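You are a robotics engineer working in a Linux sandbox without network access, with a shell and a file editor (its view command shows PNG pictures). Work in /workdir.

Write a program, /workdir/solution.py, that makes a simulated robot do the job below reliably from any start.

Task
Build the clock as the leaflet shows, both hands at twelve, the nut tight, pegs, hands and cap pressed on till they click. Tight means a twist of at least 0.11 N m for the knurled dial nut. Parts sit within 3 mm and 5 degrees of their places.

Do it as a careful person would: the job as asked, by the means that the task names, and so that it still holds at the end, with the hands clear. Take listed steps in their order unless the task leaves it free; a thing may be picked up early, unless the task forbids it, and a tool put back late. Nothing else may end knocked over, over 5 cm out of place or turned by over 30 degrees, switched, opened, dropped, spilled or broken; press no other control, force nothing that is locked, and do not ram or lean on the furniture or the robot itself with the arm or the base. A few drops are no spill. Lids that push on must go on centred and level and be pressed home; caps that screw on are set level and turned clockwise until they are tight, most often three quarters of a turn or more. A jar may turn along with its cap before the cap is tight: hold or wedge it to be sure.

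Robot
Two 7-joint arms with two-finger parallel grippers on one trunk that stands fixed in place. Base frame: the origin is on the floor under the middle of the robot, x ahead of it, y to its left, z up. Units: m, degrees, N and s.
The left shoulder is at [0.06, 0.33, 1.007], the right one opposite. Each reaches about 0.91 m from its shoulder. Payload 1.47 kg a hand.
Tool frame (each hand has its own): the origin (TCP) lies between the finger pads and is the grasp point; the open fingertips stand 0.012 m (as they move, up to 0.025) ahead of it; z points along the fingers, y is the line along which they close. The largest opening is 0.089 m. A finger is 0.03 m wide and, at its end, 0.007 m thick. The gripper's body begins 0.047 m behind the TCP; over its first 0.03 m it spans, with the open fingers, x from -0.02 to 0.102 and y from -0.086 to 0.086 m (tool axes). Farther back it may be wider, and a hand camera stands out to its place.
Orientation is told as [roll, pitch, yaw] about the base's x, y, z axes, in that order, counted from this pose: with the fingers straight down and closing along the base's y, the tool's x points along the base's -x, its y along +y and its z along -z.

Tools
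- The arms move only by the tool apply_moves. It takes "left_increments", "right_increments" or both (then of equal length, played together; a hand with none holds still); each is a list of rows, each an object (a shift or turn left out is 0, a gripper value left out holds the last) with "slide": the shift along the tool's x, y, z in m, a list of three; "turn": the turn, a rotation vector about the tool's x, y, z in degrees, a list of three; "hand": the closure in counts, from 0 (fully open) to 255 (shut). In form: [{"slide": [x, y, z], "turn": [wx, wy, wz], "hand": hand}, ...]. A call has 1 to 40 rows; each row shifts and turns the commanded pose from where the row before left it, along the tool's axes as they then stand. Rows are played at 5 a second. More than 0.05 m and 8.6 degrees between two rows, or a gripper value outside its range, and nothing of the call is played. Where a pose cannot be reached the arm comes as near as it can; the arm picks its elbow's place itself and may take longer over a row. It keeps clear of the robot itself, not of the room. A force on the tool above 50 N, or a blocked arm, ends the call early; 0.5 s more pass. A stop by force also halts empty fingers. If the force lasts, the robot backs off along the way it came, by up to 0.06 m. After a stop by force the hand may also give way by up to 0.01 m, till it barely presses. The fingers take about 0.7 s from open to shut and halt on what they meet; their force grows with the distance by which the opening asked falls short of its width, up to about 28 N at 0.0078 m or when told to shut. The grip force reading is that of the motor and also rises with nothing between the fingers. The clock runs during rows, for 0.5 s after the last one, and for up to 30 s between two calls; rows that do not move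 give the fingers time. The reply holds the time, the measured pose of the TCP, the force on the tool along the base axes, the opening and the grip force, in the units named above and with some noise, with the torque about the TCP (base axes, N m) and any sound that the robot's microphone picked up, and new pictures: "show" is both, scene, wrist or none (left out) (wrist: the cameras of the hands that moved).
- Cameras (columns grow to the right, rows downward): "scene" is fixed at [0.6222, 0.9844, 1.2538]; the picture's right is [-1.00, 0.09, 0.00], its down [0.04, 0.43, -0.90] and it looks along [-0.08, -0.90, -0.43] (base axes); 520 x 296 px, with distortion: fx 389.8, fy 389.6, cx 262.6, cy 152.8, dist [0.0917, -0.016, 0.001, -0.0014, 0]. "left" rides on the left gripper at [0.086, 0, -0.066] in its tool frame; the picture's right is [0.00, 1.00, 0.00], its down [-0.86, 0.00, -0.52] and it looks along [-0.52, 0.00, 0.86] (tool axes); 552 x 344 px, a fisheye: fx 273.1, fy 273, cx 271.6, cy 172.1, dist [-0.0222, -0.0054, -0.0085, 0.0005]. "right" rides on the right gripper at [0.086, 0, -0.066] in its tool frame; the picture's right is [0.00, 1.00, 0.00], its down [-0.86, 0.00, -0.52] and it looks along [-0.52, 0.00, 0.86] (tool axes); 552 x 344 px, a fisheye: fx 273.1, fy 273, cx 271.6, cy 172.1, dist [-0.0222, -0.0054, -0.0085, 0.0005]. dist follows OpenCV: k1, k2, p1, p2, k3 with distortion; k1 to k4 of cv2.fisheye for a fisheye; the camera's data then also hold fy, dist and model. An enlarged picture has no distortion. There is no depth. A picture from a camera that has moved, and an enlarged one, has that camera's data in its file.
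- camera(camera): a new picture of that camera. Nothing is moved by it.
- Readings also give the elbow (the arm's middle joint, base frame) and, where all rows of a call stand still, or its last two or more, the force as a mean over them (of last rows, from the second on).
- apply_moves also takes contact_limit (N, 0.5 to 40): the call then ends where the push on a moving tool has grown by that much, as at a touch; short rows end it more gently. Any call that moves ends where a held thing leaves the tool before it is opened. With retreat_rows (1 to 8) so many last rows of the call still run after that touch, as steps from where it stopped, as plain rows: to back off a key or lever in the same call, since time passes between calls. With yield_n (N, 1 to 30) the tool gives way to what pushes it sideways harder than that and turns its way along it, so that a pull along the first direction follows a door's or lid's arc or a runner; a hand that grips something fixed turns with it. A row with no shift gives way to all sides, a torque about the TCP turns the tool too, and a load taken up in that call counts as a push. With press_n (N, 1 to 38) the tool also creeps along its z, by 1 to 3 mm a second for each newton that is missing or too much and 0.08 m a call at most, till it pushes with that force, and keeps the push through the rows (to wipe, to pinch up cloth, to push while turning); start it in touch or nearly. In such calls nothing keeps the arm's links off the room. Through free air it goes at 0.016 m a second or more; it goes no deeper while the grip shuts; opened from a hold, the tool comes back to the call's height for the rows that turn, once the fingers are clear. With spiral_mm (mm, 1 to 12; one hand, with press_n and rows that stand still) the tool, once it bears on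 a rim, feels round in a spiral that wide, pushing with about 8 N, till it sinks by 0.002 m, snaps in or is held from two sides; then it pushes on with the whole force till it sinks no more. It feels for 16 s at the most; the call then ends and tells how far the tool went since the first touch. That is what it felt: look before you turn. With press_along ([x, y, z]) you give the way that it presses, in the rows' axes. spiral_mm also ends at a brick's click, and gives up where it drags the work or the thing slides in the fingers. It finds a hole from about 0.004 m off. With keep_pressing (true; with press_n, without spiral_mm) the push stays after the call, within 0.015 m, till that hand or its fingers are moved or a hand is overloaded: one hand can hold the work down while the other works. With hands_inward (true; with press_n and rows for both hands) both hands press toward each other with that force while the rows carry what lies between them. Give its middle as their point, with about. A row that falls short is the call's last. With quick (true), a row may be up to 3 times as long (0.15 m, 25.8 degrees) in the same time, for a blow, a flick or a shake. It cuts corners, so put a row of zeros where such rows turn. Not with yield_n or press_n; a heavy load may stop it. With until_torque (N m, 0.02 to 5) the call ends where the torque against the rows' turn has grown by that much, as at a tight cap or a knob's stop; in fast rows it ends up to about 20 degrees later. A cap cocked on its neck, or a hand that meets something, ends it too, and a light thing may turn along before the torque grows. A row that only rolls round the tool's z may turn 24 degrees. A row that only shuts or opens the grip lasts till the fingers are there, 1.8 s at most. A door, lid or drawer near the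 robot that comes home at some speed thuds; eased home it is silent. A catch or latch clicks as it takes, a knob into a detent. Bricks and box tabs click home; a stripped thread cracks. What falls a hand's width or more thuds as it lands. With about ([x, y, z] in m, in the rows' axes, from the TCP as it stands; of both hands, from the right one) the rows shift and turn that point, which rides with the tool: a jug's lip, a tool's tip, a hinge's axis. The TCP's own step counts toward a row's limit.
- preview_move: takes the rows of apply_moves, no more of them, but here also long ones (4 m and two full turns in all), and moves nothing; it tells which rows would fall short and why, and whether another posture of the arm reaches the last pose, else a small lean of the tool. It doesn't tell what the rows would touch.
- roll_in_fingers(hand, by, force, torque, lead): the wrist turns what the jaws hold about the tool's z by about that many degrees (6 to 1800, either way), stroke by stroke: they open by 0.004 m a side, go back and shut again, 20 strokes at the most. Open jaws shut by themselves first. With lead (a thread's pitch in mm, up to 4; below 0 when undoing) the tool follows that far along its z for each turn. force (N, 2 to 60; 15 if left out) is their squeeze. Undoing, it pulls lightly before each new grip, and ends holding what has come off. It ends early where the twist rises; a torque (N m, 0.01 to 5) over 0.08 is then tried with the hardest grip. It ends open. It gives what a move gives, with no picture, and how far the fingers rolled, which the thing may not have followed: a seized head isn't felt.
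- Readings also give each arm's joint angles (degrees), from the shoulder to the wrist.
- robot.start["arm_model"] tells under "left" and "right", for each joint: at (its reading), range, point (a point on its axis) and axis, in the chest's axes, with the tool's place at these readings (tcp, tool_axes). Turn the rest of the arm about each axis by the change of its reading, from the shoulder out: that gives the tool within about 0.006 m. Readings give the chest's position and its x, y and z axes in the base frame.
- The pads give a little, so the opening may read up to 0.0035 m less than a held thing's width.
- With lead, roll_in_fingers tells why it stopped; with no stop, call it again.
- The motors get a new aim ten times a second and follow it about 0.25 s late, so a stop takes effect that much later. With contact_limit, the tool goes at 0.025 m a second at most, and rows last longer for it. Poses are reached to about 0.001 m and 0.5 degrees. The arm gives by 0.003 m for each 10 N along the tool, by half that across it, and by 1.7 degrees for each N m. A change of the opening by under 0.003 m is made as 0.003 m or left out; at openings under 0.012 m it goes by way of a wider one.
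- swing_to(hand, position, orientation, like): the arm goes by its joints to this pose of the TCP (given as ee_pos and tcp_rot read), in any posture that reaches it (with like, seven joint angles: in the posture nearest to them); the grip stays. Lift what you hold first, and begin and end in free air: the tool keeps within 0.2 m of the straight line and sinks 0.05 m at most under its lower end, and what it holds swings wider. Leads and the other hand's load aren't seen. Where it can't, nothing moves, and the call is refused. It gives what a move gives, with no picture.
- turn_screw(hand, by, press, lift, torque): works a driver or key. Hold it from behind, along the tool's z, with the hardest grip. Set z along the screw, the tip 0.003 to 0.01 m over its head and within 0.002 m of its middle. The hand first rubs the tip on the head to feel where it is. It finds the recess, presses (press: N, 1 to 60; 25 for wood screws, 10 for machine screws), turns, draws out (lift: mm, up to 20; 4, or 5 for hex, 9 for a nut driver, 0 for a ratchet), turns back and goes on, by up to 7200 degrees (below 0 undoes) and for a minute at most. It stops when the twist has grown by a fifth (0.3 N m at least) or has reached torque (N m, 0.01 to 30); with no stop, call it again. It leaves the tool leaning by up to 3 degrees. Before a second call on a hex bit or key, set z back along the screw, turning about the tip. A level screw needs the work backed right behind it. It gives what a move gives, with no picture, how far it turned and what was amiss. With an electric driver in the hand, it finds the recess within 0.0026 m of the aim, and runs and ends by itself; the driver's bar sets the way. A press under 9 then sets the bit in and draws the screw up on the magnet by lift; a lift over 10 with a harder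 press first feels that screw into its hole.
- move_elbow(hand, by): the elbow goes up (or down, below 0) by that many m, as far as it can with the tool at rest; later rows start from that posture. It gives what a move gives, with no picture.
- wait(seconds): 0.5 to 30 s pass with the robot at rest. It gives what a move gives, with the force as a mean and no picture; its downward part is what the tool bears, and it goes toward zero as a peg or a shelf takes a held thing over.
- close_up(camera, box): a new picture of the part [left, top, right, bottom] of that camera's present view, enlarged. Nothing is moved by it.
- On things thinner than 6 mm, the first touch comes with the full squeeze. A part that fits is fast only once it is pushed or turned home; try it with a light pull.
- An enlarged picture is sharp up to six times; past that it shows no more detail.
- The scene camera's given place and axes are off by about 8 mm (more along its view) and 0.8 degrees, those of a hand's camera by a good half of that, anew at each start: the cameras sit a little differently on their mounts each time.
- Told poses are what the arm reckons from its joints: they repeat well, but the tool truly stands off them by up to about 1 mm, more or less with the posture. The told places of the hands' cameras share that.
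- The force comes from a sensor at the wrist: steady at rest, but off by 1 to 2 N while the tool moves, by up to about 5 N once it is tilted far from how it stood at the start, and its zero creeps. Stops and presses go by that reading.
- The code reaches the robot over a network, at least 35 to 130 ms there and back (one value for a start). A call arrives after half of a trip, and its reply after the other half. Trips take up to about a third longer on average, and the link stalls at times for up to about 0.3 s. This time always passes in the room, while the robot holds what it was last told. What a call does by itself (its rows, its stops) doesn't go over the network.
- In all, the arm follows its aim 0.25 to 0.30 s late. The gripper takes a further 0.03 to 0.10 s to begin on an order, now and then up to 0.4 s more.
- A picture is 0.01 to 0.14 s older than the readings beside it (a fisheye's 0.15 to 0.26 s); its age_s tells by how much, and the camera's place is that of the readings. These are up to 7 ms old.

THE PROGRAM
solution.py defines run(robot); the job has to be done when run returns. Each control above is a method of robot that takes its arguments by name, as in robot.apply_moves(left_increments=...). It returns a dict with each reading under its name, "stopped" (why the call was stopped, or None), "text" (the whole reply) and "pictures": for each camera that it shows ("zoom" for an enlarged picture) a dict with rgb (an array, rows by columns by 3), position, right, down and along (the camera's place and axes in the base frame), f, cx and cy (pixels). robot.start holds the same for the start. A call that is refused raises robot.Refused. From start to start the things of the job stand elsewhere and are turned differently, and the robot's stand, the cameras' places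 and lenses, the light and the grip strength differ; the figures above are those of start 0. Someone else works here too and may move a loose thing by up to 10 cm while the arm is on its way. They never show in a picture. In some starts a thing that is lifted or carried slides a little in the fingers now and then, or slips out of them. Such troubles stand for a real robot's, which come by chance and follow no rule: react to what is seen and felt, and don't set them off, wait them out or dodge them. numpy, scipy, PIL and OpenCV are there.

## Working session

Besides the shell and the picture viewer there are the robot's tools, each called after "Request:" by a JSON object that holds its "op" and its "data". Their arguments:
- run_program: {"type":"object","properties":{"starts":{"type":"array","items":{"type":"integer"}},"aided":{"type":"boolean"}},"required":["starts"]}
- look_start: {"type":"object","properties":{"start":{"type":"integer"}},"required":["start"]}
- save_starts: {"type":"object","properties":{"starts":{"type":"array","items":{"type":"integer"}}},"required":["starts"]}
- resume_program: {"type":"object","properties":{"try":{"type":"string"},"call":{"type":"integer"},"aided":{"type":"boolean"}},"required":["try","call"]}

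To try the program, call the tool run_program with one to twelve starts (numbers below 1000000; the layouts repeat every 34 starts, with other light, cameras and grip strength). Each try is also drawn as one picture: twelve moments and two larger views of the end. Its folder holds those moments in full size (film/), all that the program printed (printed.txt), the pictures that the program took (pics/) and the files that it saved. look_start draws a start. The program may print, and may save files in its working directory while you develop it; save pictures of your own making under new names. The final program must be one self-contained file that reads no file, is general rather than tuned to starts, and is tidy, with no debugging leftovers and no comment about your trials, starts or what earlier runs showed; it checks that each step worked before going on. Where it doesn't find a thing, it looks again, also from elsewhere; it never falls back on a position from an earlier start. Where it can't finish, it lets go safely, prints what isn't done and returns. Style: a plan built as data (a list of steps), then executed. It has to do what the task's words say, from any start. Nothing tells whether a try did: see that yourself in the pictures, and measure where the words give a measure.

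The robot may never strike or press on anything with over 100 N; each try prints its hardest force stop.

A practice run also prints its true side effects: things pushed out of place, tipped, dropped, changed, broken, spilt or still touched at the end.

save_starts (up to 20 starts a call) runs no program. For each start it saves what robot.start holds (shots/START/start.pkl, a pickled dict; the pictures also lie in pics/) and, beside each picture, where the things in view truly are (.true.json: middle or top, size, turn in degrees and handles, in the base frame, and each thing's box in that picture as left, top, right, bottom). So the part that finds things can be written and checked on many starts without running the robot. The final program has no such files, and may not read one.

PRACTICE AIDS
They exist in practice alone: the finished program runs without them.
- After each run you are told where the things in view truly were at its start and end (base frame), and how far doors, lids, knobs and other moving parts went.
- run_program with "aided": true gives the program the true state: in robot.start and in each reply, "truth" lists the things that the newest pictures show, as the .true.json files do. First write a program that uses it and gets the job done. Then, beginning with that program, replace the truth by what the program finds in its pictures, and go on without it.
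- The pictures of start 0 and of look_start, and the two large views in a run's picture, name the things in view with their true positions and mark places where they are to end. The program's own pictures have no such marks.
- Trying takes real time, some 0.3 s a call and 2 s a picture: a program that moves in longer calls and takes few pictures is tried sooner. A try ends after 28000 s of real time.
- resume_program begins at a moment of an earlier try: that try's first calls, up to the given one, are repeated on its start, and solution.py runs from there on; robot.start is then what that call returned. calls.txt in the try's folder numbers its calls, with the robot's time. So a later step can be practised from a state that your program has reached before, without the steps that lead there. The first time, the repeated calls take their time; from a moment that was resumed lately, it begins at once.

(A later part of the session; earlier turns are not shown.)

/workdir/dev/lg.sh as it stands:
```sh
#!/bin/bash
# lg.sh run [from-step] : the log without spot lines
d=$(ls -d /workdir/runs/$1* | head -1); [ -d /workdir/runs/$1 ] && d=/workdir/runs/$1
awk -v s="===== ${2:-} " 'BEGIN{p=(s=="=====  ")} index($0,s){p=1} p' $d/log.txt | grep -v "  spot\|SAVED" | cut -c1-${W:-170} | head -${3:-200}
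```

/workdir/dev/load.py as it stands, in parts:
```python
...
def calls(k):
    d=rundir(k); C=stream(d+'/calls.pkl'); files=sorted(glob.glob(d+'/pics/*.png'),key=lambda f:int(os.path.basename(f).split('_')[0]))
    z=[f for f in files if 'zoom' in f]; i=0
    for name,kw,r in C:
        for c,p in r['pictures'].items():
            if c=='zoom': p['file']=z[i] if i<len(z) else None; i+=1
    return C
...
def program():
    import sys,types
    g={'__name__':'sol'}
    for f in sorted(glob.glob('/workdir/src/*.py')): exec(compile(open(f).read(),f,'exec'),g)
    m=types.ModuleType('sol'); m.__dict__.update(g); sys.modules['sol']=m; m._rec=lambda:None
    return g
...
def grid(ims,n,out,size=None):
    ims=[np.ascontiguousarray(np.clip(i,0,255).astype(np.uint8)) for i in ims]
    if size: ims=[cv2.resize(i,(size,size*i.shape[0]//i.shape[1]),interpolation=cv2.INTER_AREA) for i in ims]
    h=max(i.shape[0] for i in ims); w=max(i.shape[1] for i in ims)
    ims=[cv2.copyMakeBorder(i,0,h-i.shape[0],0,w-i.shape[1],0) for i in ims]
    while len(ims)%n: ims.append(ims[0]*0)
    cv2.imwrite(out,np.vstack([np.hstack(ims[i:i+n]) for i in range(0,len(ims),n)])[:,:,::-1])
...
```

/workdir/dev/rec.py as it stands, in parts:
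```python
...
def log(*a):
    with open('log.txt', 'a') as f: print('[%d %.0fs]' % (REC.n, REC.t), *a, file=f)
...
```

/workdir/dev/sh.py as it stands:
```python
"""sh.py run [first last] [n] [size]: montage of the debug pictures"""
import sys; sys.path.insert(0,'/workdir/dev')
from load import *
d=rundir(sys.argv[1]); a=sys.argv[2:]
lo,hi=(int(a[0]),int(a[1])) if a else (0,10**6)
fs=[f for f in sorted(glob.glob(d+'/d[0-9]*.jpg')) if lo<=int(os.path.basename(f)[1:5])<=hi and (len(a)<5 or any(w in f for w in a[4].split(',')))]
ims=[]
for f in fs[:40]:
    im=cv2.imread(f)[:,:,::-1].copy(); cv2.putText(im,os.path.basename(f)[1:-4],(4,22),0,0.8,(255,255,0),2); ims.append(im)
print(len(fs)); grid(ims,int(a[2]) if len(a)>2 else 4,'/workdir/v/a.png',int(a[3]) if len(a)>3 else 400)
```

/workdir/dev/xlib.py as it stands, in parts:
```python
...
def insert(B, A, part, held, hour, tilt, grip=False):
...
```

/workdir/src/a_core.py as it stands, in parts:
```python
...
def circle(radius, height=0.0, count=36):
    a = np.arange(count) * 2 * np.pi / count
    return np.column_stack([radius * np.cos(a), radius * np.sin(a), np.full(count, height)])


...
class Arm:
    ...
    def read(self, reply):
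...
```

Request:
{"op": "run_program", "data": {"starts": [4,6,7,8,9,12]}}

```text
start 4: the program ran to its end; ended at 456 s after 322 calls; force stops 0; side effects: none; picture: runs/042_start4/film.png
truly, at the start (base frame, m): clock case middle [0.75, -0.084, 0.765], turned -95.0 degrees; clock movement middle [0.644, 0.166, 0.782], turned -90.0 degrees; printed clock dial middle [0.787, 0.247, 0.791], turned -90.0 degrees; rubber washer middle [0.632, 0.256, 0.764], turned -90.0 degrees; brass washer middle [0.632, 0.331, 0.764], turned -90.0 degrees; teal hour peg middle [0.582, -0.356, 0.768], turned -95.0 degrees; teal hour peg middle [0.582, -0.384, 0.761], turned -22.0 degrees; orange hour peg middle [0.632, -0.337, 0.761], turned -74.0 degrees; teal hour peg middle [0.631, -0.208, 0.755], turned 9.0 degrees; teal hour peg middle [0.573, -0.188, 0.755], turned -51.0 degrees; orange hour peg middle [0.677, -0.259, 0.761], turned -33.0 degrees; teal hour peg middle [0.665, -0.285, 0.761], turned -39.0 degrees; teal hour peg middle [0.609, -0.399, 0.761], turned -73.0 degrees; orange hour peg middle [0.681, -0.431, 0.761], turned 10.0 degrees; teal hour peg middle [0.718, -0.302, 0.761], turned -104.0 degrees; teal hour peg middle [0.691, -0.365, 0.768], turned -95.0 degrees
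truly, at the end (base frame, m): clock case middle [0.75, -0.084, 0.765], turned -95.0 degrees; clock movement middle [0.737, -0.083, 0.783], turned -95.0 degrees; printed clock dial middle [0.731, -0.083, 0.775], turned -95.0 degrees; rubber washer middle [0.731, -0.082, 0.772], turned -106.0 degrees; brass washer middle [0.632, 0.331, 0.764], turned -90.0 degrees; teal hour peg middle [0.582, -0.356, 0.768], turned -95.0 degrees; teal hour peg middle [0.582, -0.384, 0.761], turned -22.0 degrees; orange hour peg middle [0.729, -0.329, 0.761], turned -5.0 degrees; teal hour peg middle [0.631, -0.208, 0.755], turned 9.0 degrees; teal hour peg middle [0.573, -0.188, 0.755], turned -51.0 degrees; orange hour peg middle [0.677, -0.259, 0.761], turned -33.0 degrees; teal hour peg middle [0.665, -0.285, 0.761], turned -39.0 degrees; teal hour peg middle [0.609, -0.399, 0.761], turned -73.0 degrees; orange hour peg middle [0.681, -0.431, 0.761], turned 10.0 degrees; teal hour peg middle [0.718, -0.302, 0.761], turned -104.0 degrees; teal hour peg middle [0.691, -0.365, 0.768], turned -95.0 degrees
  trouble: the left arm falls short
  trouble: the left arm falls short
  trouble: the left arm falls short
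  trouble: the left arm falls short
FAILED 5 press an orange peg in at 12

start 6: the program ran to its end; ended at 513 s after 369 calls; force stops 0; side effects: none; picture: runs/042_start6/film.png
truly, at the start (base frame, m): clock case middle [0.746, -0.048, 0.753], turned -86.0 degrees; clock movement middle [0.625, 0.205, 0.77], turned -87.0 degrees; printed clock dial middle [0.77, 0.296, 0.78], turned -87.0 degrees; rubber washer middle [0.609, 0.298, 0.752], turned -87.0 degrees; brass washer middle [0.605, 0.375, 0.752], turned -87.0 degrees; teal hour peg middle [0.61, -0.365, 0.748], turned 67.0 degrees; teal hour peg middle [0.635, -0.436, 0.748], turned -47.0 degrees; orange hour peg middle [0.661, -0.34, 0.756], turned -78.0 degrees; teal hour peg middle [0.639, -0.239, 0.756], turned -78.0 degrees; teal hour peg middle [0.575, -0.224, 0.749], turned -23.0 degrees; orange hour peg middle [0.686, -0.208, 0.748], turned -54.0 degrees; teal hour peg middle [0.67, -0.29, 0.748], turned 0.0 degrees; teal hour peg middle [0.658, -0.389, 0.748], turned -57.0 degrees; orange hour peg middle [0.745, -0.391, 0.748], turned -112.0 degrees; teal hour peg middle [0.733, -0.279, 0.748], turned 32.0 degrees; teal hour peg middle [0.717, -0.328, 0.756], turned -78.0 degrees
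truly, at the end (base frame, m): clock case middle [0.746, -0.048, 0.753], turned -86.0 degrees; clock movement middle [0.732, -0.049, 0.771], turned -86.0 degrees; printed clock dial middle [0.727, -0.05, 0.763], turned -86.0 degrees; rubber washer middle [0.726, -0.05, 0.76], turned -111.0 degrees; brass washer middle [0.605, 0.375, 0.752], turned -87.0 degrees; teal hour peg middle [0.61, -0.365, 0.748], turned 67.0 degrees; teal hour peg middle [0.635, -0.436, 0.748], turned -47.0 degrees; orange hour peg middle [0.662, -0.34, 0.756], turned -78.0 degrees; teal hour peg middle [0.639, -0.239, 0.756], turned -78.0 degrees; teal hour peg middle [0.575, -0.224, 0.749], turned -24.0 degrees; orange hour peg middle [0.746, -0.244, 0.748], turned 74.0 degrees; teal hour peg middle [0.67, -0.29, 0.748], turned 0.0 degrees; teal hour peg middle [0.658, -0.389, 0.748], turned -57.0 degrees; orange hour peg middle [0.745, -0.391, 0.748], turned -112.0 degrees; teal hour peg middle [0.733, -0.279, 0.748], turned 32.0 degrees; teal hour peg middle [0.717, -0.328, 0.756], turned -78.0 degrees
  trouble: the rubber washer is not in the fingers
  trouble: the left arm falls short
  trouble: the left arm falls short
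  trouble: the left arm falls short
  trouble: the left arm falls short
FAILED 5 press an orange peg in at 12

start 7: the program ran to its end; ended at 2313 s after 1694 calls; force stops 0; side effects: none; picture: runs/042_start7/film.png
truly, at the start (base frame, m): clock case middle [0.673, 0.002, 0.746], turned -87.0 degrees; clock movement middle [0.574, 0.254, 0.762], turned -90.0 degrees; printed clock dial middle [0.708, 0.328, 0.77], turned -90.0 degrees; rubber washer middle [0.564, 0.338, 0.745], turned -90.0 degrees; brass washer middle [0.564, 0.407, 0.745], turned -90.0 degrees; teal hour peg middle [0.55, -0.251, 0.749], turned -91.0 degrees; teal hour peg middle [0.529, -0.318, 0.742], turned -140.0 degrees; orange hour peg middle [0.601, -0.252, 0.749], turned -91.0 degrees; teal hour peg middle [0.572, -0.106, 0.737], turned -158.0 degrees; teal hour peg middle [0.504, -0.099, 0.737], turned -5.0 degrees; orange hour peg middle [0.652, -0.106, 0.737], turned -147.0 degrees; teal hour peg middle [0.603, -0.206, 0.749], turned -91.0 degrees; teal hour peg middle [0.6, -0.298, 0.749], turned -91.0 degrees; orange hour peg middle [0.651, -0.3, 0.749], turned -91.0 degrees; teal hour peg middle [0.653, -0.207, 0.749], turned -91.0 degrees; teal hour peg middle [0.636, -0.272, 0.742], turned -133.0 degrees
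truly, at the end (base frame, m): clock case middle [0.669, 0.002, 0.746], turned -89.0 degrees; clock movement middle [0.656, 0.001, 0.763], turned -89.0 degrees; printed clock dial middle [0.651, 0.002, 0.756], turned -89.0 degrees; rubber washer middle [0.651, 0.001, 0.753], turned -122.0 degrees; brass washer middle [0.65, 0.002, 0.758], turned -136.0 degrees; teal hour peg middle [0.622, -0.05, 0.756], turned -77.0 degrees; teal hour peg middle [0.62, 0.053, 0.756], turned 28.0 degrees; orange hour peg middle [0.592, 0.001, 0.756], turned -75.0 degrees; teal hour peg middle [0.68, 0.054, 0.756], turned -40.0 degrees; teal hour peg middle [0.702, 0.032, 0.756], turned -27.0 degrees; orange hour peg middle [0.71, 0.003, 0.756], turned -44.0 degrees; teal hour peg middle [0.681, -0.049, 0.756], turned -81.0 degrees; teal hour peg middle [0.6, -0.029, 0.756], turned -69.0 degrees; orange hour peg middle [0.652, -0.057, 0.756], turned -72.0 degrees; teal hour peg middle [0.703, -0.027, 0.756], turned -80.0 degrees; teal hour peg middle [0.599, 0.031, 0.756], turned -12.0 degrees
built

start 8: the program ran to its end; ended at 485 s after 372 calls; force stops 0; side effects: none; picture: runs/042_start8/film.png
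truly, at the start (base frame, m): clock case middle [0.691, -0.024, 0.759], turned -87.0 degrees; clock movement middle [0.595, 0.258, 0.775], turned -92.0 degrees; printed clock dial middle [0.737, 0.33, 0.784], turned -92.0 degrees; rubber washer middle [0.587, 0.345, 0.758], turned -92.0 degrees; brass washer middle [0.59, 0.418, 0.758], turned -92.0 degrees; teal hour peg middle [0.567, -0.264, 0.755], turned -55.0 degrees; teal hour peg middle [0.568, -0.361, 0.755], turned 87.0 degrees; orange hour peg middle [0.638, -0.294, 0.755], turned 78.0 degrees; teal hour peg middle [0.65, -0.155, 0.755], turned -48.0 degrees; teal hour peg middle [0.568, -0.15, 0.755], turned 144.0 degrees; orange hour peg middle [0.698, -0.124, 0.754], turned 101.0 degrees; teal hour peg middle [0.636, -0.222, 0.762], turned -92.0 degrees; teal hour peg middle [0.624, -0.347, 0.755], turned -16.0 degrees; orange hour peg middle [0.687, -0.361, 0.755], turned 12.0 degrees; teal hour peg middle [0.73, -0.206, 0.755], turned -8.0 degrees; teal hour peg middle [0.68, -0.257, 0.755], turned -62.0 degrees
truly, at the end (base frame, m): clock case middle [0.691, -0.024, 0.759], turned -87.0 degrees; clock movement middle [0.679, -0.024, 0.776], turned -87.0 degrees; printed clock dial middle [0.673, -0.024, 0.769], turned -87.0 degrees; rubber washer middle [0.674, -0.024, 0.766], turned -107.0 degrees; brass washer middle [0.59, 0.417, 0.758], turned -92.0 degrees; teal hour peg middle [0.568, -0.264, 0.755], turned -55.0 degrees; teal hour peg middle [0.568, -0.36, 0.755], turned 87.0 degrees; orange hour peg middle [0.649, -0.243, 0.755], turned -170.0 degrees; teal hour peg middle [0.651, -0.155, 0.755], turned -48.0 degrees; teal hour peg middle [0.569, -0.15, 0.755], turned 144.0 degrees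; orange hour peg middle [0.698, -0.124, 0.754], turned 101.0 degrees; teal hour peg middle [0.636, -0.222, 0.762], turned -92.0 degrees; teal hour peg middle [0.625, -0.347, 0.755], turned -16.0 degrees; orange hour peg middle [0.726, -0.286, 0.755], turned -50.0 degrees; teal hour peg middle [0.731, -0.206, 0.755], turned -8.0 degrees; teal hour peg middle [0.681, -0.257, 0.755], turned -62.0 degrees
  trouble: something is in the way of the orange peg
  trouble: something is in the way of the orange peg
  trouble: the orange peg has moved
  trouble: the left arm falls short
FAILED 5 press an orange peg in at 12

start 9: the program ran to its end; ended at 3026 s after 2399 calls; force stops 0; side effects: none; picture: runs/042_start9/film.png
truly, at the start (base frame, m): clock case middle [0.687, -0.003, 0.747], turned -91.0 degrees; clock movement middle [0.542, 0.236, 0.763], turned -93.0 degrees; printed clock dial middle [0.687, 0.309, 0.772], turned -93.0 degrees; rubber washer middle [0.535, 0.325, 0.746], turned -93.0 degrees; brass washer middle [0.538, 0.399, 0.746], turned -93.0 degrees; teal hour peg middle [0.53, -0.299, 0.742], turned -34.0 degrees; teal hour peg middle [0.549, -0.332, 0.749], turned -91.0 degrees; orange hour peg middle [0.604, -0.284, 0.749], turned -91.0 degrees; teal hour peg middle [0.586, -0.13, 0.736], turned 73.0 degrees; teal hour peg middle [0.532, -0.111, 0.736], turned -10.0 degrees; orange hour peg middle [0.648, -0.131, 0.736], turned 146.0 degrees; teal hour peg middle [0.61, -0.247, 0.742], turned -98.0 degrees; teal hour peg middle [0.591, -0.31, 0.742], turned 154.0 degrees; orange hour peg middle [0.657, -0.333, 0.749], turned -91.0 degrees; teal hour peg middle [0.67, -0.215, 0.742], turned -160.0 degrees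; teal hour peg middle [0.658, -0.284, 0.749], turned -91.0 degrees
truly, at the end (base frame, m): clock case middle [0.686, -0.004, 0.747], turned -91.0 degrees; clock movement middle [0.673, -0.004, 0.764], turned -91.0 degrees; printed clock dial middle [0.667, -0.004, 0.757], turned -91.0 degrees; rubber washer middle [0.667, -0.003, 0.754], turned -123.0 degrees; brass washer middle [0.538, 0.399, 0.746], turned -92.0 degrees; teal hour peg middle [0.698, -0.059, 0.757], turned -86.0 degrees; teal hour peg middle [0.635, -0.058, 0.758], turned -64.0 degrees; orange hour peg middle [0.668, 0.059, 0.757], turned -64.0 degrees; teal hour peg middle [0.699, 0.05, 0.757], turned -24.0 degrees; teal hour peg middle [0.722, 0.027, 0.757], turned 166.0 degrees; orange hour peg middle [0.604, -0.003, 0.757], turned -41.0 degrees; teal hour peg middle [0.636, 0.051, 0.758], turned -59.0 degrees; teal hour peg middle [0.612, -0.034, 0.757], turned 46.0 degrees; orange hour peg middle [0.666, -0.067, 0.758], turned -67.0 degrees; teal hour peg middle [0.613, 0.029, 0.757], turned -38.0 degrees; teal hour peg middle [0.721, -0.036, 0.757], turned -72.0 degrees
  trouble: the movement has moved
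  trouble: no orange peg is found
  trouble: no orange peg is found
  trouble: the brass washer does not go into place
  trouble: the brass washer does not go into place
  trouble: the brass washer does not go into place
  trouble: the brass washer does not go into place
FAILED 17 put the brass washer on the shaft

start 12: the program ran to its end; ended at 1790 s after 1522 calls; force stops 0; side effects: none; picture: runs/042_start12/film.png
truly, at the start (base frame, m): clock case middle [0.672, -0.043, 0.748], turned -96.0 degrees; clock movement middle [0.582, 0.201, 0.764], turned -88.0 degrees; printed clock dial middle [0.716, 0.281, 0.772], turned -88.0 degrees; rubber washer middle [0.569, 0.286, 0.747], turned -88.0 degrees; brass washer middle [0.566, 0.357, 0.747], turned -88.0 degrees; teal hour peg middle [0.547, -0.309, 0.75], turned -90.0 degrees; teal hour peg middle [0.516, -0.339, 0.748], turned -81.0 degrees; orange hour peg middle [0.575, -0.295, 0.743], turned -130.0 degrees; teal hour peg middle [0.576, -0.165, 0.738], turned -1.0 degrees; teal hour peg middle [0.535, -0.221, 0.743], turned 174.0 degrees; orange hour peg middle [0.652, -0.214, 0.75], turned -90.0 degrees; teal hour peg middle [0.579, -0.237, 0.743], turned -154.0 degrees; teal hour peg middle [0.579, -0.339, 0.743], turned -71.0 degrees; orange hour peg middle [0.651, -0.356, 0.75], turned -90.0 degrees; teal hour peg middle [0.651, -0.262, 0.75], turned -90.0 degrees; teal hour peg middle [0.651, -0.309, 0.75], turned -90.0 degrees
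truly, at the end (base frame, m): clock case middle [0.672, -0.043, 0.748], turned -96.0 degrees; clock movement middle [0.66, -0.041, 0.765], turned -96.0 degrees; printed clock dial middle [0.654, -0.04, 0.757], turned -96.0 degrees; rubber washer middle [0.654, -0.041, 0.754], turned -115.0 degrees; brass washer middle [0.566, 0.357, 0.747], turned -88.0 degrees; teal hour peg middle [0.547, -0.309, 0.75], turned -90.0 degrees; teal hour peg middle [0.515, -0.339, 0.748], turned -92.0 degrees; orange hour peg middle [0.714, -0.047, 0.758], turned -21.0 degrees; teal hour peg middle [0.576, -0.165, 0.738], turned -1.0 degrees; teal hour peg middle [0.535, -0.221, 0.744], turned 173.0 degrees; orange hour peg middle [0.652, -0.214, 0.75], turned -90.0 degrees; teal hour peg middle [0.579, -0.237, 0.744], turned -154.0 degrees; teal hour peg middle [0.579, -0.339, 0.744], turned -72.0 degrees; orange hour peg middle [0.647, -0.101, 0.758], turned -64.0 degrees; teal hour peg middle [0.652, -0.262, 0.75], turned -90.0 degrees; teal hour peg middle [0.651, -0.309, 0.75], turned -90.0 degrees
  trouble: the rubber washer is not in the fingers
  trouble: no orange peg is found
  trouble: no orange peg is found
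  trouble: no orange peg is found
  trouble: no orange peg is found
  trouble: no orange peg is found
FAILED 7 press an orange peg in at 6
```

```bash
cd /workdir; W=190 dev/lg.sh 042_start4 5 30; echo; W=190 dev/lg.sh 042_start6 5 16; echo;  W=190 dev/lg.sh 042_start8 5 40
```

```text
[200 274s] ===== 5 press an orange peg in at 12 cpu 10
[214 290s] inspect orange peg ([634.6, -336.0, 762.5], [-118.2, -16.1, -119.6]) tilt 89 0.87 39.8
[217 294s] close [-0.6, -0.5, 0.0] 0.99 w 5.0 cost 0.88 ([18.5, 0.0, 19.8], [0.0, 90.7, 0.0])
[221 300s] picked [-0.1, -0.6, -0.2] w 4.7 [-0.2 -0.1  0.2] 26.3
[228 311s] in hand [-0.3, 0.2, 0.1] [0.2 0.2 0. ] 1.0
[232 318s] TROUBLE the left arm falls short
[246 338s] clock right [0.1, 0.2, 0.0] -4.62
[247 338s] sits ([0.0, 0.0, 0.0], [0.0, 0.0, 0.0]) 0.0 0.0
[251 345s] in hand [-0.1, 0.0, 0.1] [0.1 0.1 0. ] 0.99
[255 352s] TROUBLE the left arm falls short
[269 372s] clock right [0.1, -0.2, 0.0] -4.62
[270 372s] sits ([0.0, 0.0, 0.0], [0.0, 0.0, 0.0]) 0.0 0.0
[274 379s] in hand [-0.1, 0.0, 0.1] [ 0.2 -0.   0. ] 1.0
[278 387s] TROUBLE the left arm falls short
[292 407s] clock right [0.2, 0.1, 0.0] -4.61
[293 407s] sits ([2.3, 1.0, 4.8], [-0.0, 0.0, -0.2]) 0.09 1.1
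[297 414s] in hand [-0.1, 0.0, 0.1] [-0.2 -0.1  0. ] 0.98
[301 421s] TROUBLE the left arm falls short
[317 448s] laid [729.7, -327.6, 761.8] worth 6.4 [0.8, 0.5, 0.7]

[207 278s] ===== 5 press an orange peg in at 12 cpu 10
[221 295s] inspect orange peg ([684.2, -208.2, 748.2], [28.6, -87.0, 28.4]) tilt 90 0.85 40.2
[221 295s] relocate  gap 2.4
[227 305s] close [0.2, -0.4, 0.0] 0.99 w 23.6 cost 1.29 ([-11.7, -1.4, 22.9], [79.8, 48.8, -49.2])
[232 312s] picked [-0.5, -1.0, 0.4] w 23.5 [0.1 0.  0.2] 27.6
[238 325s] laid [726.2, -220.1, 749.2] worth 6.5 [0.5, -0.8, -1.0]
[252 340s] inspect orange peg ([726.6, -220.8, 748.0], [-59.4, -75.6, -58.5]) tilt 91 0.96 42.3
[255 345s] close [0.4, -0.4, 0.0] 1.0 w 5.2 cost 0.38 ([18.5, 0.0, 19.7], [0.2, 89.5, 0.2])
[260 351s] picked [0.2, 1.1, 0.4] w 5.3 [ 0.1 -0.3  0.1] 26.7
[266 359s] in hand [0.0, 0.1, 0.0] [ 0.2  2.4 -0. ] 1.0
[271 368s] meet [644.2, -234.8, 845.3] [1.5, -0.4, 0.1] 1.0 tilt 35 [ -17.    38.1    4.6  102.5   73.1   69.2 -170.2] [ 31.   76.9 -11.7  33.4 -93.8 -46.2  52.3]
[272 369s] TROUBLE the left arm falls short
[286 388s] clock right [0.2, -0.1, 0.0] 3.97
[287 388s] sits ([0.0, 0.0, 0.0], [0.0, 0.0, 0.0]) 0.0 0.0
[291 395s] in hand [0.0, 0.0, 0.0] [-0.1  0.7 -0. ] 1.0
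[296 403s] meet [643.2, -235.6, 845.2] [1.2, -0.1, 0.2] 1.0 tilt 35 [ -17.3   38.1    4.7  102.8   73.3   69.4 -170.7] [ 30.8  78.  -10.3  29.2 -99.4 -45.   57.5]

[201 268s] ===== 5 press an orange peg in at 12 cpu 11
[215 283s] inspect orange peg ([638.5, -293.8, 755.8], [120.5, -12.9, 120.8]) tilt 90 0.95 38.1
[218 287s] close [0.3, -0.3, 0.0] 0.99 w 4.8 cost 0.68 ([18.5, 0.0, 22.4], [-0.1, 90.1, -0.1])
[222 292s] TROUBLE something is in the way of the orange peg
[230 303s] clock right [-0.3, 0.2, 0.0] 2.92
[231 303s] sits ([1.4, 2.5, 3.0], [-0.0, 0.0, -0.2]) 0.05 1.4
[242 315s] inspect orange peg ([638.7, -293.8, 755.9], [120.3, -13.1, 121.1]) tilt 90 0.98 38.1
[245 319s] close [0.4, -0.4, 0.0] 1.0 w 4.8 cost 1.68 ([18.5, 0.0, 22.4], [0.0, 90.4, 0.0])
[247 323s] TROUBLE something is in the way of the orange peg
[255 332s] clock right [0.2, -0.4, 0.0] 2.89
[256 332s] sits ([0.0, 0.0, 0.0], [0.0, 0.0, 0.0]) 0.0 0.0
[267 344s] inspect orange peg ([638.7, -293.8, 756.0], [120.7, -13.1, 120.9]) tilt 90 0.99 38.1
[267 344s] relocate  gap 4.2
[273 352s] close [0.3, 0.2, 0.0] 0.99 w 22.1 cost 0.58 ([12.0, 1.3, 20.1], [-69.3, 69.4, 69.3])
[278 358s] picked [-0.3, -0.2, 0.5] w 22.6 [0.  0.2 0.1] 27.8
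[283 368s] laid [663.4, -217.2, 756.4] worth 5.7 [0.2, 0.1, -0.7]
[297 385s] inspect orange peg ([663.1, -217.1, 754.9], [77.3, -64.6, 76.4]) tilt 91 0.93 38.0
[300 389s] close [0.0, 0.0, 0.0] 0.0 w 4.8 cost 0.38 ([18.5, 0.0, 20.0], [0.0, 89.4, 0.0])
[300 389s] TROUBLE the orange peg has moved
[308 399s] clock right [-0.1, 0.5, 0.0] 2.91
[309 399s] sits ([0.0, 0.0, 0.0], [0.0, 0.0, 0.0]) 0.0 0.0
[320 411s] inspect orange peg ([650.3, -248.4, 748.7], [-43.9, -81.8, -44.1]) tilt 90 0.21 13.9
[333 425s] inspect orange peg ([686.7, -358.4, 755.5], [-60.2, -74.4, -60.4]) tilt 90 0.93 38.6
[336 430s] close [0.1, 0.0, 0.0] 1.0 w 4.8 cost 0.38 ([18.5, 0.0, 20.0], [-0.0, 90.2, -0.0])
[339 435s] picked [0.2, -0.1, -0.2] w 4.8 [ 0.1  0.1 -0.2] 26.1
[345 443s] in hand [-0.3, 0.1, 0.0] [0.1 1.3 0. ] 0.99
[350 451s] meet [647.8, -229.4, 846.6] [0.1, 0.0, 0.1] 1.0 tilt 30 [ -14.7   36.5    3.7  103.7   74.2   66.2 -169.5] [ 32.3  77.2 -18.1  30.7 -93.2 -47.1  58.4]
[351 452s] TROUBLE the left arm falls short
[367 478s] laid [727.8, -284.4, 756.4] worth 7.1 [-0.6, 0.0, -0.7]
```

View /workdir/runs/042_start7/film.png

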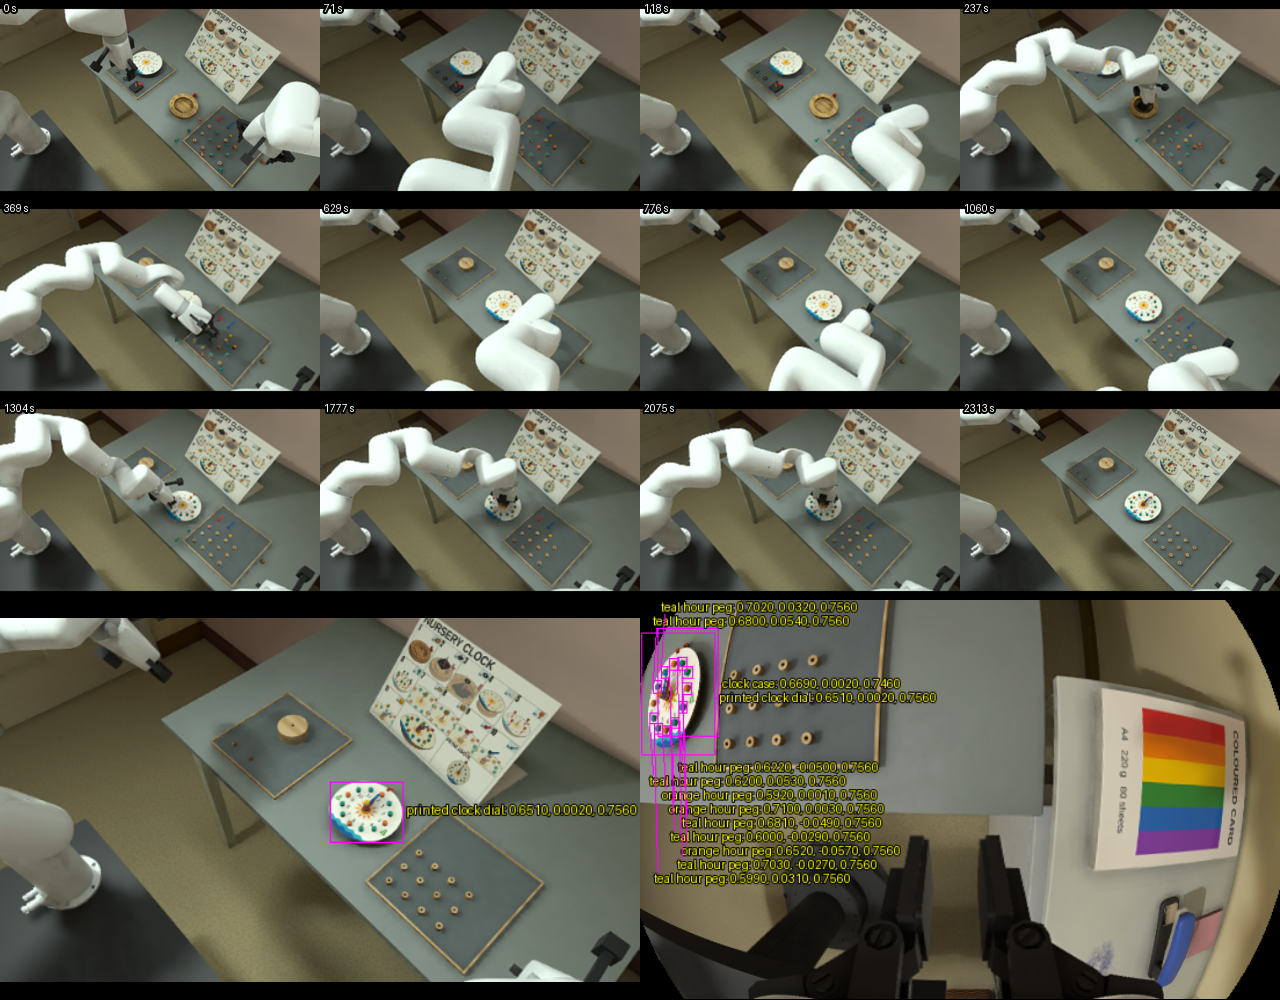

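```bash
cd /workdir && python - <<'E'
import sys; sys.path.insert(0,'dev')
from load import *
for r,i in (('042_start4',232),('042_start6',272),('042_start8',351)):
    C=calls(r); t=C[i][2]['text']
    print([l[:260] for l in t.split('\n') if not l.startswith(('right_','chest','time','left_m','left_g','left_o'))])
print(C[0][2]['arm_model']['left']['range'])
E
grep -h "meet" runs/042_start{7,9,12}/log.txt runs/040*/log.txt | cut -c1-200 | head -24
```

```text
['left_ee_pos: [0.6103, -0.2214, 0.8978]', 'left_tcp_rot: [-53.1, 51.0, 44.2]', 'left_force: [0.0, 0.1, 0.3]', 'left_joint angles: [30.2, 80.1, -8.0, 25.3, -98.3, -47.1, 56.7]', 'left_elbow: [0.3209, 0.1861, 1.006]', 'left hand out of reach, approached as far as the arm can: row 5 (row 5: the arm is stretched; short by 0.014 m and 0.0 degrees)', "left joints allow a turn about the tool's z of: [230.0, -120.0]"]
['left_ee_pos: [0.6202, -0.2098, 0.8821]', 'left_tcp_rot: [-50.4, 49.1, 47.9]', 'left_force: [0.0, 0.7, 0.3]', 'left_joint angles: [31.0, 76.9, -11.7, 33.4, -93.8, -46.3, 52.3]', 'left_elbow: [0.3199, 0.1861, 1.0239]', 'left hand out of reach, approached as far as the arm can: row 1 (row 1: the arm is stretched; short by 0.005 m and 0.0 degrees)', "left joints allow a turn about the tool's z of: [230.0, -120.0]"]
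['left_ee_pos: [0.625, -0.2045, 0.884]', 'left_tcp_rot: [-47.7, 47.9, 51.4]', 'left_force: [0.0, -0.8, 0.7]', 'left_joint angles: [32.3, 77.2, -18.1, 30.7, -93.2, -47.1, 58.4]', 'left_elbow: [0.32, 0.1849, 1.0229]', 'left hand out of reach, approached as far as the arm can: row 1 (row 1: the arm is stretched; short by 0.005 m and 0.0 degrees)', "left joints allow a turn about the tool's z of: [240.0, -120.0]"]
[[-175.0, 175.0], [-116.0, 118.0], [-175.0, 175.0], [-3.0, 181.0], [-175.0, 175.0], [-95.0, 178.0], [-175.0, 175.0]]
[263 358s] meet [601.8, -224.1, 830.6] [0.1, -1.0, 0.1] 1.0 tilt 30 [ -24.6   32.6   14.1  114.6   72.9   60.7 -175.1] [ 26.5  58.7   4.   75.3 -80.5 -37.5  17.4]
[522 692s] meet [602.0, -248.6, 831.4] [-0.1, -0.9, 0.1] 1.0 tilt 30 [ -24.    33.3    9.9  112.9   72.1   64.7 -175.5] [ 29.2  62.8   2.5  65.8 -85.5 -37.   25.9]
[839 1092s] meet [601.1, -237.3, 830.6] [-0.2, -0.7, 0.2] 1.0 tilt 30 [ -22.4   32.8    9.7  113.7   73.1   63.8 -175.3] [ 28.1  60.5   3.1  70.6 -83.2 -37.1  22.1]
[962 1258s] meet [600.5, -236.4, 830.3] [0.3, -1.1, 0.2] 1.0 tilt 30 [ -23.7   32.9   11.3  113.7   72.3   63.1 -175.2] [ 28.3  59.6   3.1  71.6 -83.8 -35.9  22.3]
[1087 1425s] meet [600.7, -235.5, 831.2] [0.3, -0.9, 0.1] 1.0 tilt 30 [ -22.1   32.7    9.4  113.7   73.3   64.1 -175.4] [ 28.   59.9   3.1  71.6 -82.8 -36.8  21. ]
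[1171 1537s] meet [600.2, -237.1, 830.2] [0.4, -0.7, 0.1] 1.0 tilt 30 [ -23.9   32.5   11.1  114.    72.2   63.5 -175.1] [ 28.   60.2   3.6  71.4 -82.7 -36.4  20.7]
[310 424s] meet [601.3, -173.0, 836.1] [-0.4, 0.0, -0.2] 0.8 tilt 30 [ -15.7   30.7   11.2  116.2   79.4   58.7 -175.3] [ 21.4  53.4   4.2  85.9 -78.5 -42.2   9.9]
[550 733s] meet [609.5, -230.2, 835.3] [-0.4, -0.2, 0.1] 0.99 tilt 30 [ -16.4   32.7    4.3  112.1   75.5   65.4 -174.5] [ 27.4  60.4   2.9  69.9 -84.6 -37.2  22.5]
[1199 1516s] meet [598.0, -273.3, 835.4] [-0.4, 0.1, 0.1] 1.0 tilt 30 [ -21.9   32.6    4.4  112.1   71.5   68.5 -175.2] [ 32.3  65.3   1.   58.7 -89.3 -35.5  33.5]
[1361 1726s] meet [598.5, -273.5, 835.5] [-0.6, -0.2, 0.2] 1.0 tilt 30 [ -22.8   33.1    5.3  111.7   70.9   68.3 -175. ] [ 32.7  66.1  -0.1  56.5 -90.6 -36.2  36.2]
[1476 1880s] meet [597.5, -273.1, 836.5] [-0.6, -0.1, 0.1] 1.0 tilt 30 [ -22.    32.9    4.2  111.8   71.3   69.1 -175.2] [ 32.3  65.    1.   58.5 -90.2 -35.4  34.4]
[1620 2074s] meet [598.2, -273.8, 836.2] [-0.7, 0.3, 0.1] 1.0 tilt 30 [ -22.    32.8    4.2  112.    71.6   68.8 -175.2] [ 32.8  66.3  -0.1  55.9 -91.2 -36.3  37. ]
[1734 2227s] meet [596.8, -273.4, 835.4] [-0.2, 0.2, 0.1] 1.0 tilt 30 [ -22.1   32.7    4.4  112.    71.1   68.6 -175.2] [ 32.1  64.7   1.7  59.9 -89.  -34.9  32.3]
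[1814 2335s] meet [598.1, -272.7, 836.1] [-0.1, -0.3, 0.1] 1.0 tilt 30 [ -20.9   33.     3.2  111.6   71.6   69.3 -175.3] [ 32.7  64.6   0.6  58.9 -90.2 -34.7  35. ]
[282 383s] meet [580.4, -238.9, 833.3] [-0.9, -0.6, 0.1] 1.0 tilt 30 [ -34.2   31.1   22.1  118.5   69.1   58.8 -175.6] [ 28.   55.2   5.7  83.1 -72.  -35.5   7.5]
[63 319s] meet [616.29, -216.17, 846.61] [-0.26, 0.33, 0.04] 0.98 tilt 30 [ -14.9   31.9    4.4  111.7   76.5   65.2 -173.4] [ 26.5  59.9   1.3  68.2 -87.1 -39.9  26.8]
[307 618s] meet [616.49, -232.17, 845.61] [0.09, 0.41, 0.1] 0.99 tilt 30 [ -16.3   32.1    4.2  111.1   75.    65.8 -173.1] [ 28.7  63.1  -0.5  61.6 -89.5 -40.1  32.6]
[425 773s] meet [616.33, -228.58, 845.52] [-0.59, 0.43, 0.16] 0.97 tilt 30 [ -16.1   32.4    4.3  110.8   74.7   66.1 -172.7] [ 27.6  61.9   1.2  64.6 -88.2 -39.4  29.1]
[508 881s] meet [616.21, -229.76, 846.07] [-0.1, 0.38, 0.12] 0.98 tilt 30 [ -16.1   31.8    4.3  111.5   75.4   65.6 -173.4] [ 28.1  61.9   0.4  64.2 -87.9 -39.8  29.3]
[739 1180s] meet [615.26, -227.91, 845.71] [-1.15, 0.26, 0.14] 0.97 tilt 30 [ -15.5   32.     3.8  111.4   75.5   65.9 -173.1] [ 28.   61.4   0.6  64.9 -88.8 -39.2  29.8]
[872 1357s] meet [610.87, -226.34, 845.66] [-0.14, 0.14, 0.11] 0.99 tilt 30 [ -15.5   31.1    3.8  112.9   76.2   65.4 -174.1] [ 27.   60.5   2.1  68.2 -86.  -39.6  25.2]
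```

```bash
cd /workdir && W=170 dev/lg.sh 042_start12 3 14; echo; grep -n "TROUBLE\|=====" runs/042_start12/log.txt | tail -9;  awk '/===== 6/{p=1} p' runs/042_start12/log.txt | head -30 | cut -c1-150; python dev/sh.py 042_start12 0 470 4 400 inspect,over
```

```text
[100 117s] ===== 3 put the rubber washer on the shaft cpu 7
[114 134s] inspect rubber washer ([568.7, 285.7, 745.7], [-1.2, 0.6, 0.3]) tilt 1 0.91 17.1
[117 138s] close [-0.1, -0.4, 0.0] 1.0 w 24.2 cost 0.00 ([-13.2, 0.0, 23.2], [-164.9, 8.4, -69.3])
[120 144s] picked [-0.3, 0.1, -0.5] w 22.4 [-0.3 -0.2 -0.1] 0.2
[120 144s] TROUBLE the rubber washer is not in the fingers
[130 158s] clock right [-0.1, 0.4, 0.0] -5.58
[131 158s] sits ([0.0, 0.0, 0.0], [0.0, 0.0, 0.0]) 0.0 0.5
[136 166s] shaft [0.3, 0.1, 0.0] 0.61
[142 177s] feel [0.0, 0.0, 0.0] [-1.1, -0.1, -0.5] through 13.1
[152 195s] ram 0 [0.5, 0.1, -1.0]
[157 201s] clock right [-0.1, -0.2, 0.0] -5.61
[158 201s] sits ([-0.2, -0.2, 2.0], [0.0, -0.0, 0.2]) 1.0 25.4
[158 201s] ===== 4 put the dial on cpu 8
[163 208s] twelve [0.6  2.05 0.51 0.12 0.02 0.   0.   0.07 0.   0.   0.   0.28]

46:[158 201s] ===== 4 put the dial on cpu 8
62:[208 278s] ===== 5 press an orange peg in at 12 cpu 11
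91:[344 468s] ===== 6 press an orange peg in at 3 cpu 15
117:[596 748s] TROUBLE no orange peg is found
140:[744 908s] ===== 7 press an orange peg in at 6 cpu 26
164:[941 1127s] TROUBLE no orange peg is found
190:[1125 1340s] TROUBLE no orange peg is found
216:[1320 1562s] TROUBLE no orange peg is found
242:[1515 1783s] TROUBLE no orange peg is found
[344 468s] ===== 6 press an orange peg in at 3 cpu 15
[344 468s] SAVED 6 call 344
[357 481s]   spot orange peg [654.2, -359.7, 748.1] 0.98 17.3
[357 481s]   spot orange peg [547.1, -260.7, 746.7] 0.91 14.4
[382 508s]   spot orange peg [659.4, -212.2, 742.2] 0.91 17.2
[396 523s]   spot orange peg [649.5, -361.0, 748.1] 0.87 15.3
[396 523s]   spot orange peg [644.9, -210.3, 738.7] 0.48 11.4
[410 537s]   spot orange peg [659.6, -352.4, 742.2] 0.84 17.9
[424 553s]   spot orange peg [791.2, -333.6, 742.2] 0.95 11.8
[424 553s]   spot orange peg [652.3, -356.7, 744.5] 0.63 9.6
[424 553s]   spot orange peg [646.0, -349.7, 738.7] 0.49 9.8
[463 592s]   spot orange peg [745.2, -43.0, 738.7] 0.35 5.5
[494 634s]   spot orange peg [548.9, -262.5, 746.7] 1.0 16.9
[508 648s]   spot orange peg [545.8, -262.3, 746.7] 1.0 16.4
[508 648s]   spot orange peg [650.8, -217.3, 742.2] 1.0 11.7
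[508 648s]   spot orange peg [537.3, -270.4, 738.7] 0.71 14.7
[508 648s]   spot orange peg [713.5, -46.0, 769.8] 0.55 9.5
[508 648s]   spot orange peg [748.5, -45.9, 738.7] 0.32 10.9
[508 648s]   spot orange peg [739.2, -52.5, 766.3] 0.15 4.7
[544 688s]   spot orange peg [551.5, -253.9, 744.5] 0.6 11.3
[547 691s]   spot orange peg [652.6, -355.4, 752.6] 1.0 11.6
[547 691s]   spot orange peg [542.8, -258.4, 748.1] 0.88 11.5
[547 691s]   spot orange peg [650.3, -205.0, 744.5] 0.52 9.8
[555 703s]   spot orange peg [713.8, -46.7, 769.5] 0.6 9.4
[555 703s]   spot orange peg [750.1, -52.1, 738.3] 0.27 9.7
[555 703s]   spot orange peg [738.6, -52.1, 765.9] 0.15 4.4
[596 748s] TROUBLE no orange peg is found
[604 758s] clock right [-0.3, 0.0, 0.0] -5.68
[605 758s] sits ([0.0, 0.0, 0.0], [0.0, 0.0, 0.0]) 0.0 0.0
[608 761s]   spot orange peg [653.9, -357.0, 746.7] 1.0 17.6
16
```

View /workdir/v/a.png

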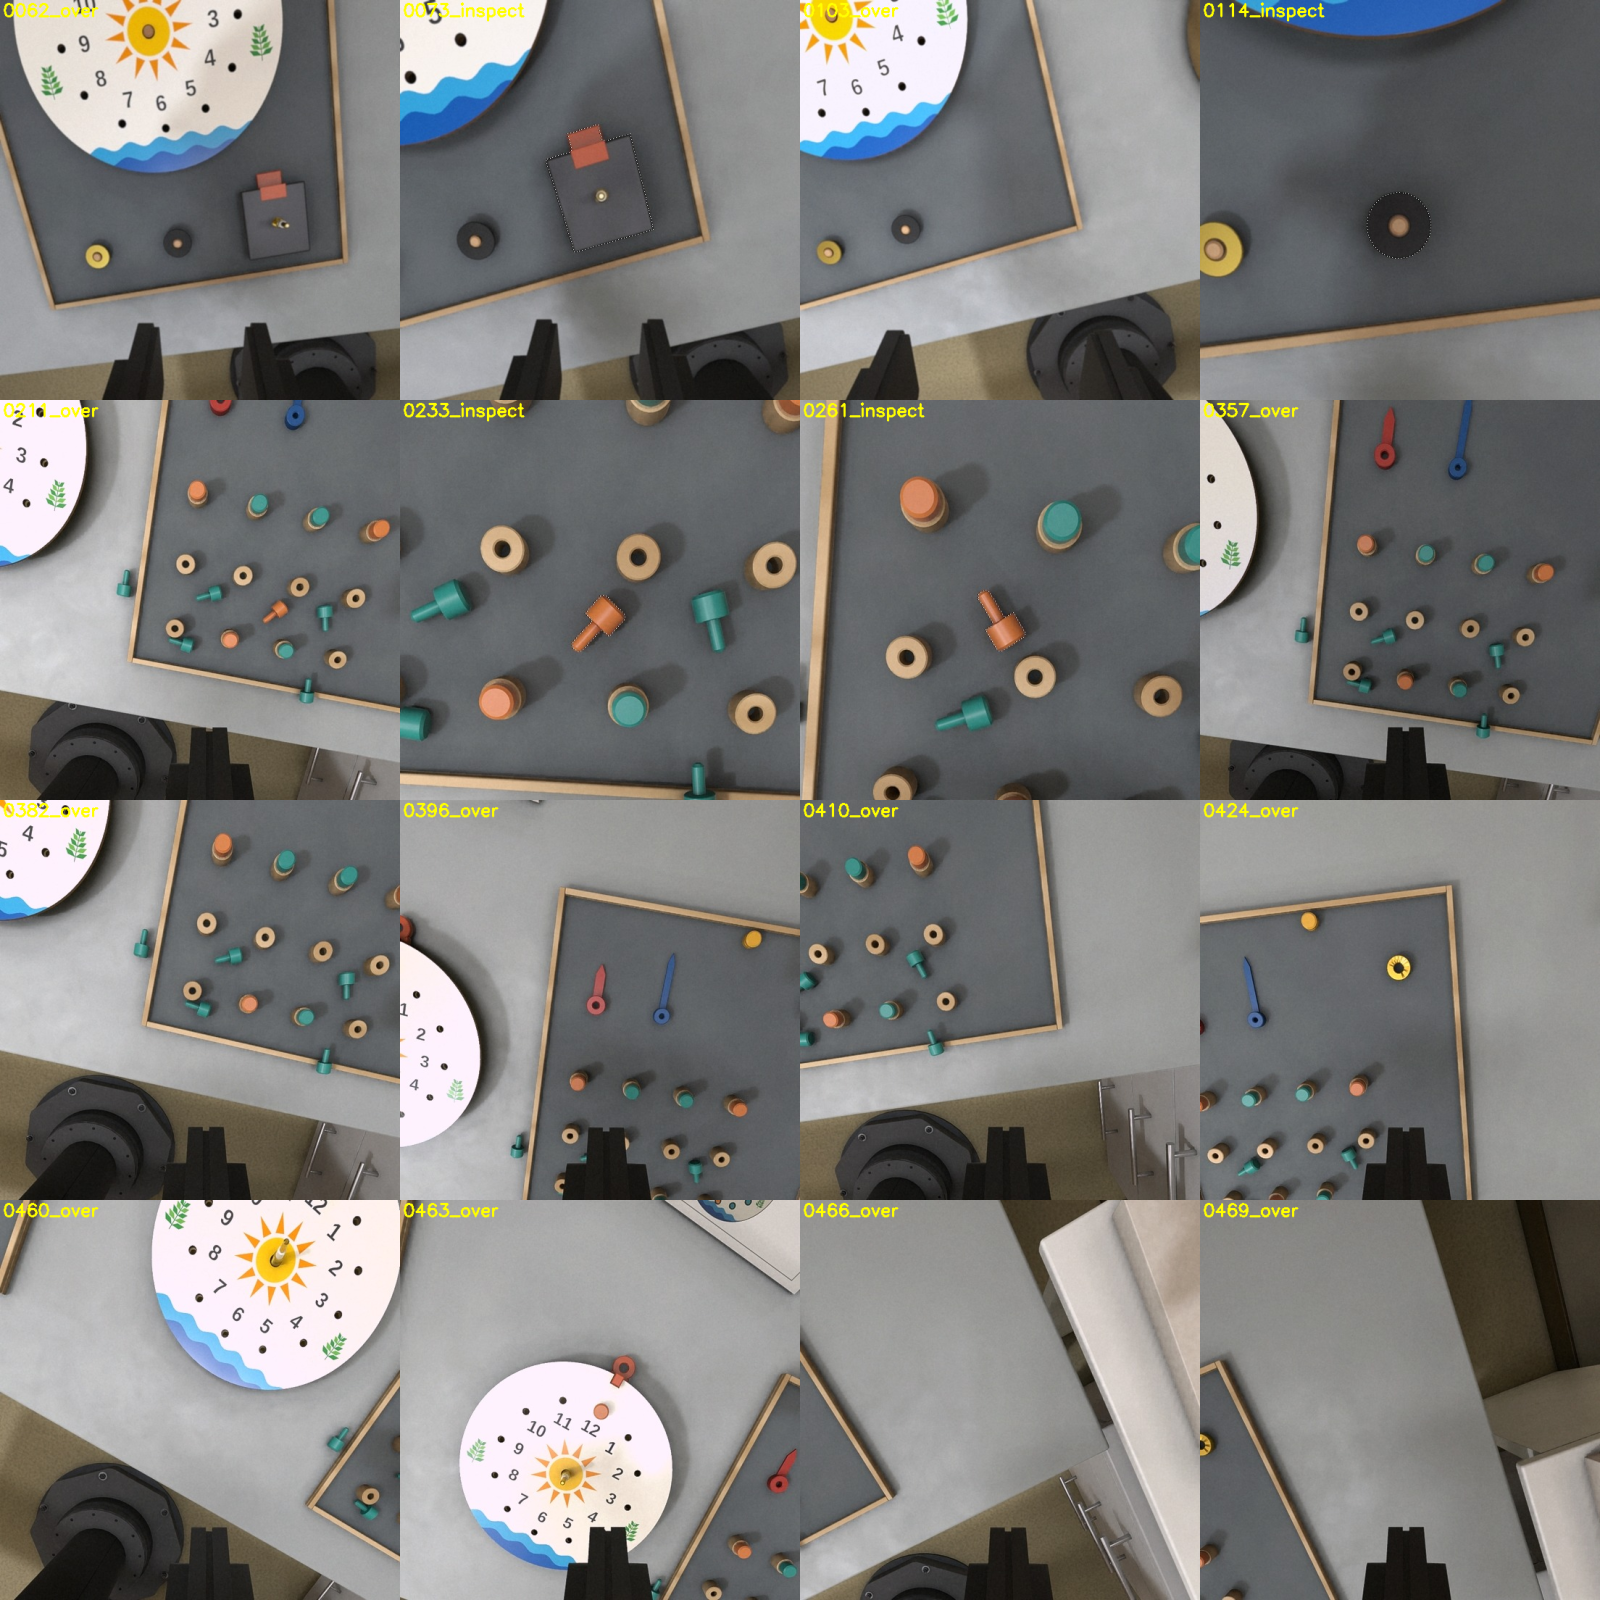

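```bash
cd /workdir && cat > dev/col3.py <<'E'
from load import *
g=program()
ims=[]
runs=['041_start%d'%i for i in range(6)]+['042_start%d'%i for i in (4,6,7,8,9,12)]+['040_start11','036_start10']
for r in runs:
    d='/workdir/runs/'+r; L=open(d+'/log.txt').read()
    import re
    ns=sorted({int(n) for n in re.findall(r'\[(\d+) \d+s\]   spot (?:orange|teal|cap|nut|hour)',L)})
    fs=sorted(glob.glob(d+'/d*_over.jpg')+glob.glob(d+'/d*_inspect.jpg'))
    best=[]
    for f in fs[:60]:
        im=cv2.imread(f)[:,:,::-1].astype(np.float32); s=cv2.GaussianBlur(im,(0,0),0.9)
        c=-np.diff(s,axis=2)/(s.max(axis=2,keepdims=True)+12)
        white=(s.min(axis=2)>170).mean(); teal=((c[...,0]<-0.3)&(c[...,1]>-0.2)).mean()
        if white<0.01 and teal>0.002:
            m=cv2.erode((np.linalg.norm(c,axis=2)>0.14).astype(np.uint8),np.ones((5,5)))>0; m&=s.max(axis=2)>95; m[int(len(m)*0.8):]=0
            best.append((c[m],s[m]))
    if not best: continue
    c=np.vstack([b[0] for b in best[:8]]); s=np.vstack([b[1] for b in best[:8]])
    P=np.zeros((300,400,3),np.uint8); px=lambda c:np.round(np.array([200,170])+np.asarray(c)*[250,-250]).astype(int)
    p=px(c).clip(0,[399,299]); P[p[:,1],p[:,0]]=s
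    for k,v in g['PALETTE'].items(): cv2.circle(P,tuple(px(v).tolist()),4,(255,255,255),1)
    cv2.putText(P,r,(4,290),0,0.6,(255,255,0),1); cv2.rectangle(P,(0,0),(399,299),(90,90,90)); ims.append(P)
grid(ims,4,'/workdir/v/a.png')
E
cd dev && python col3.py
```

```text
(no output)
```

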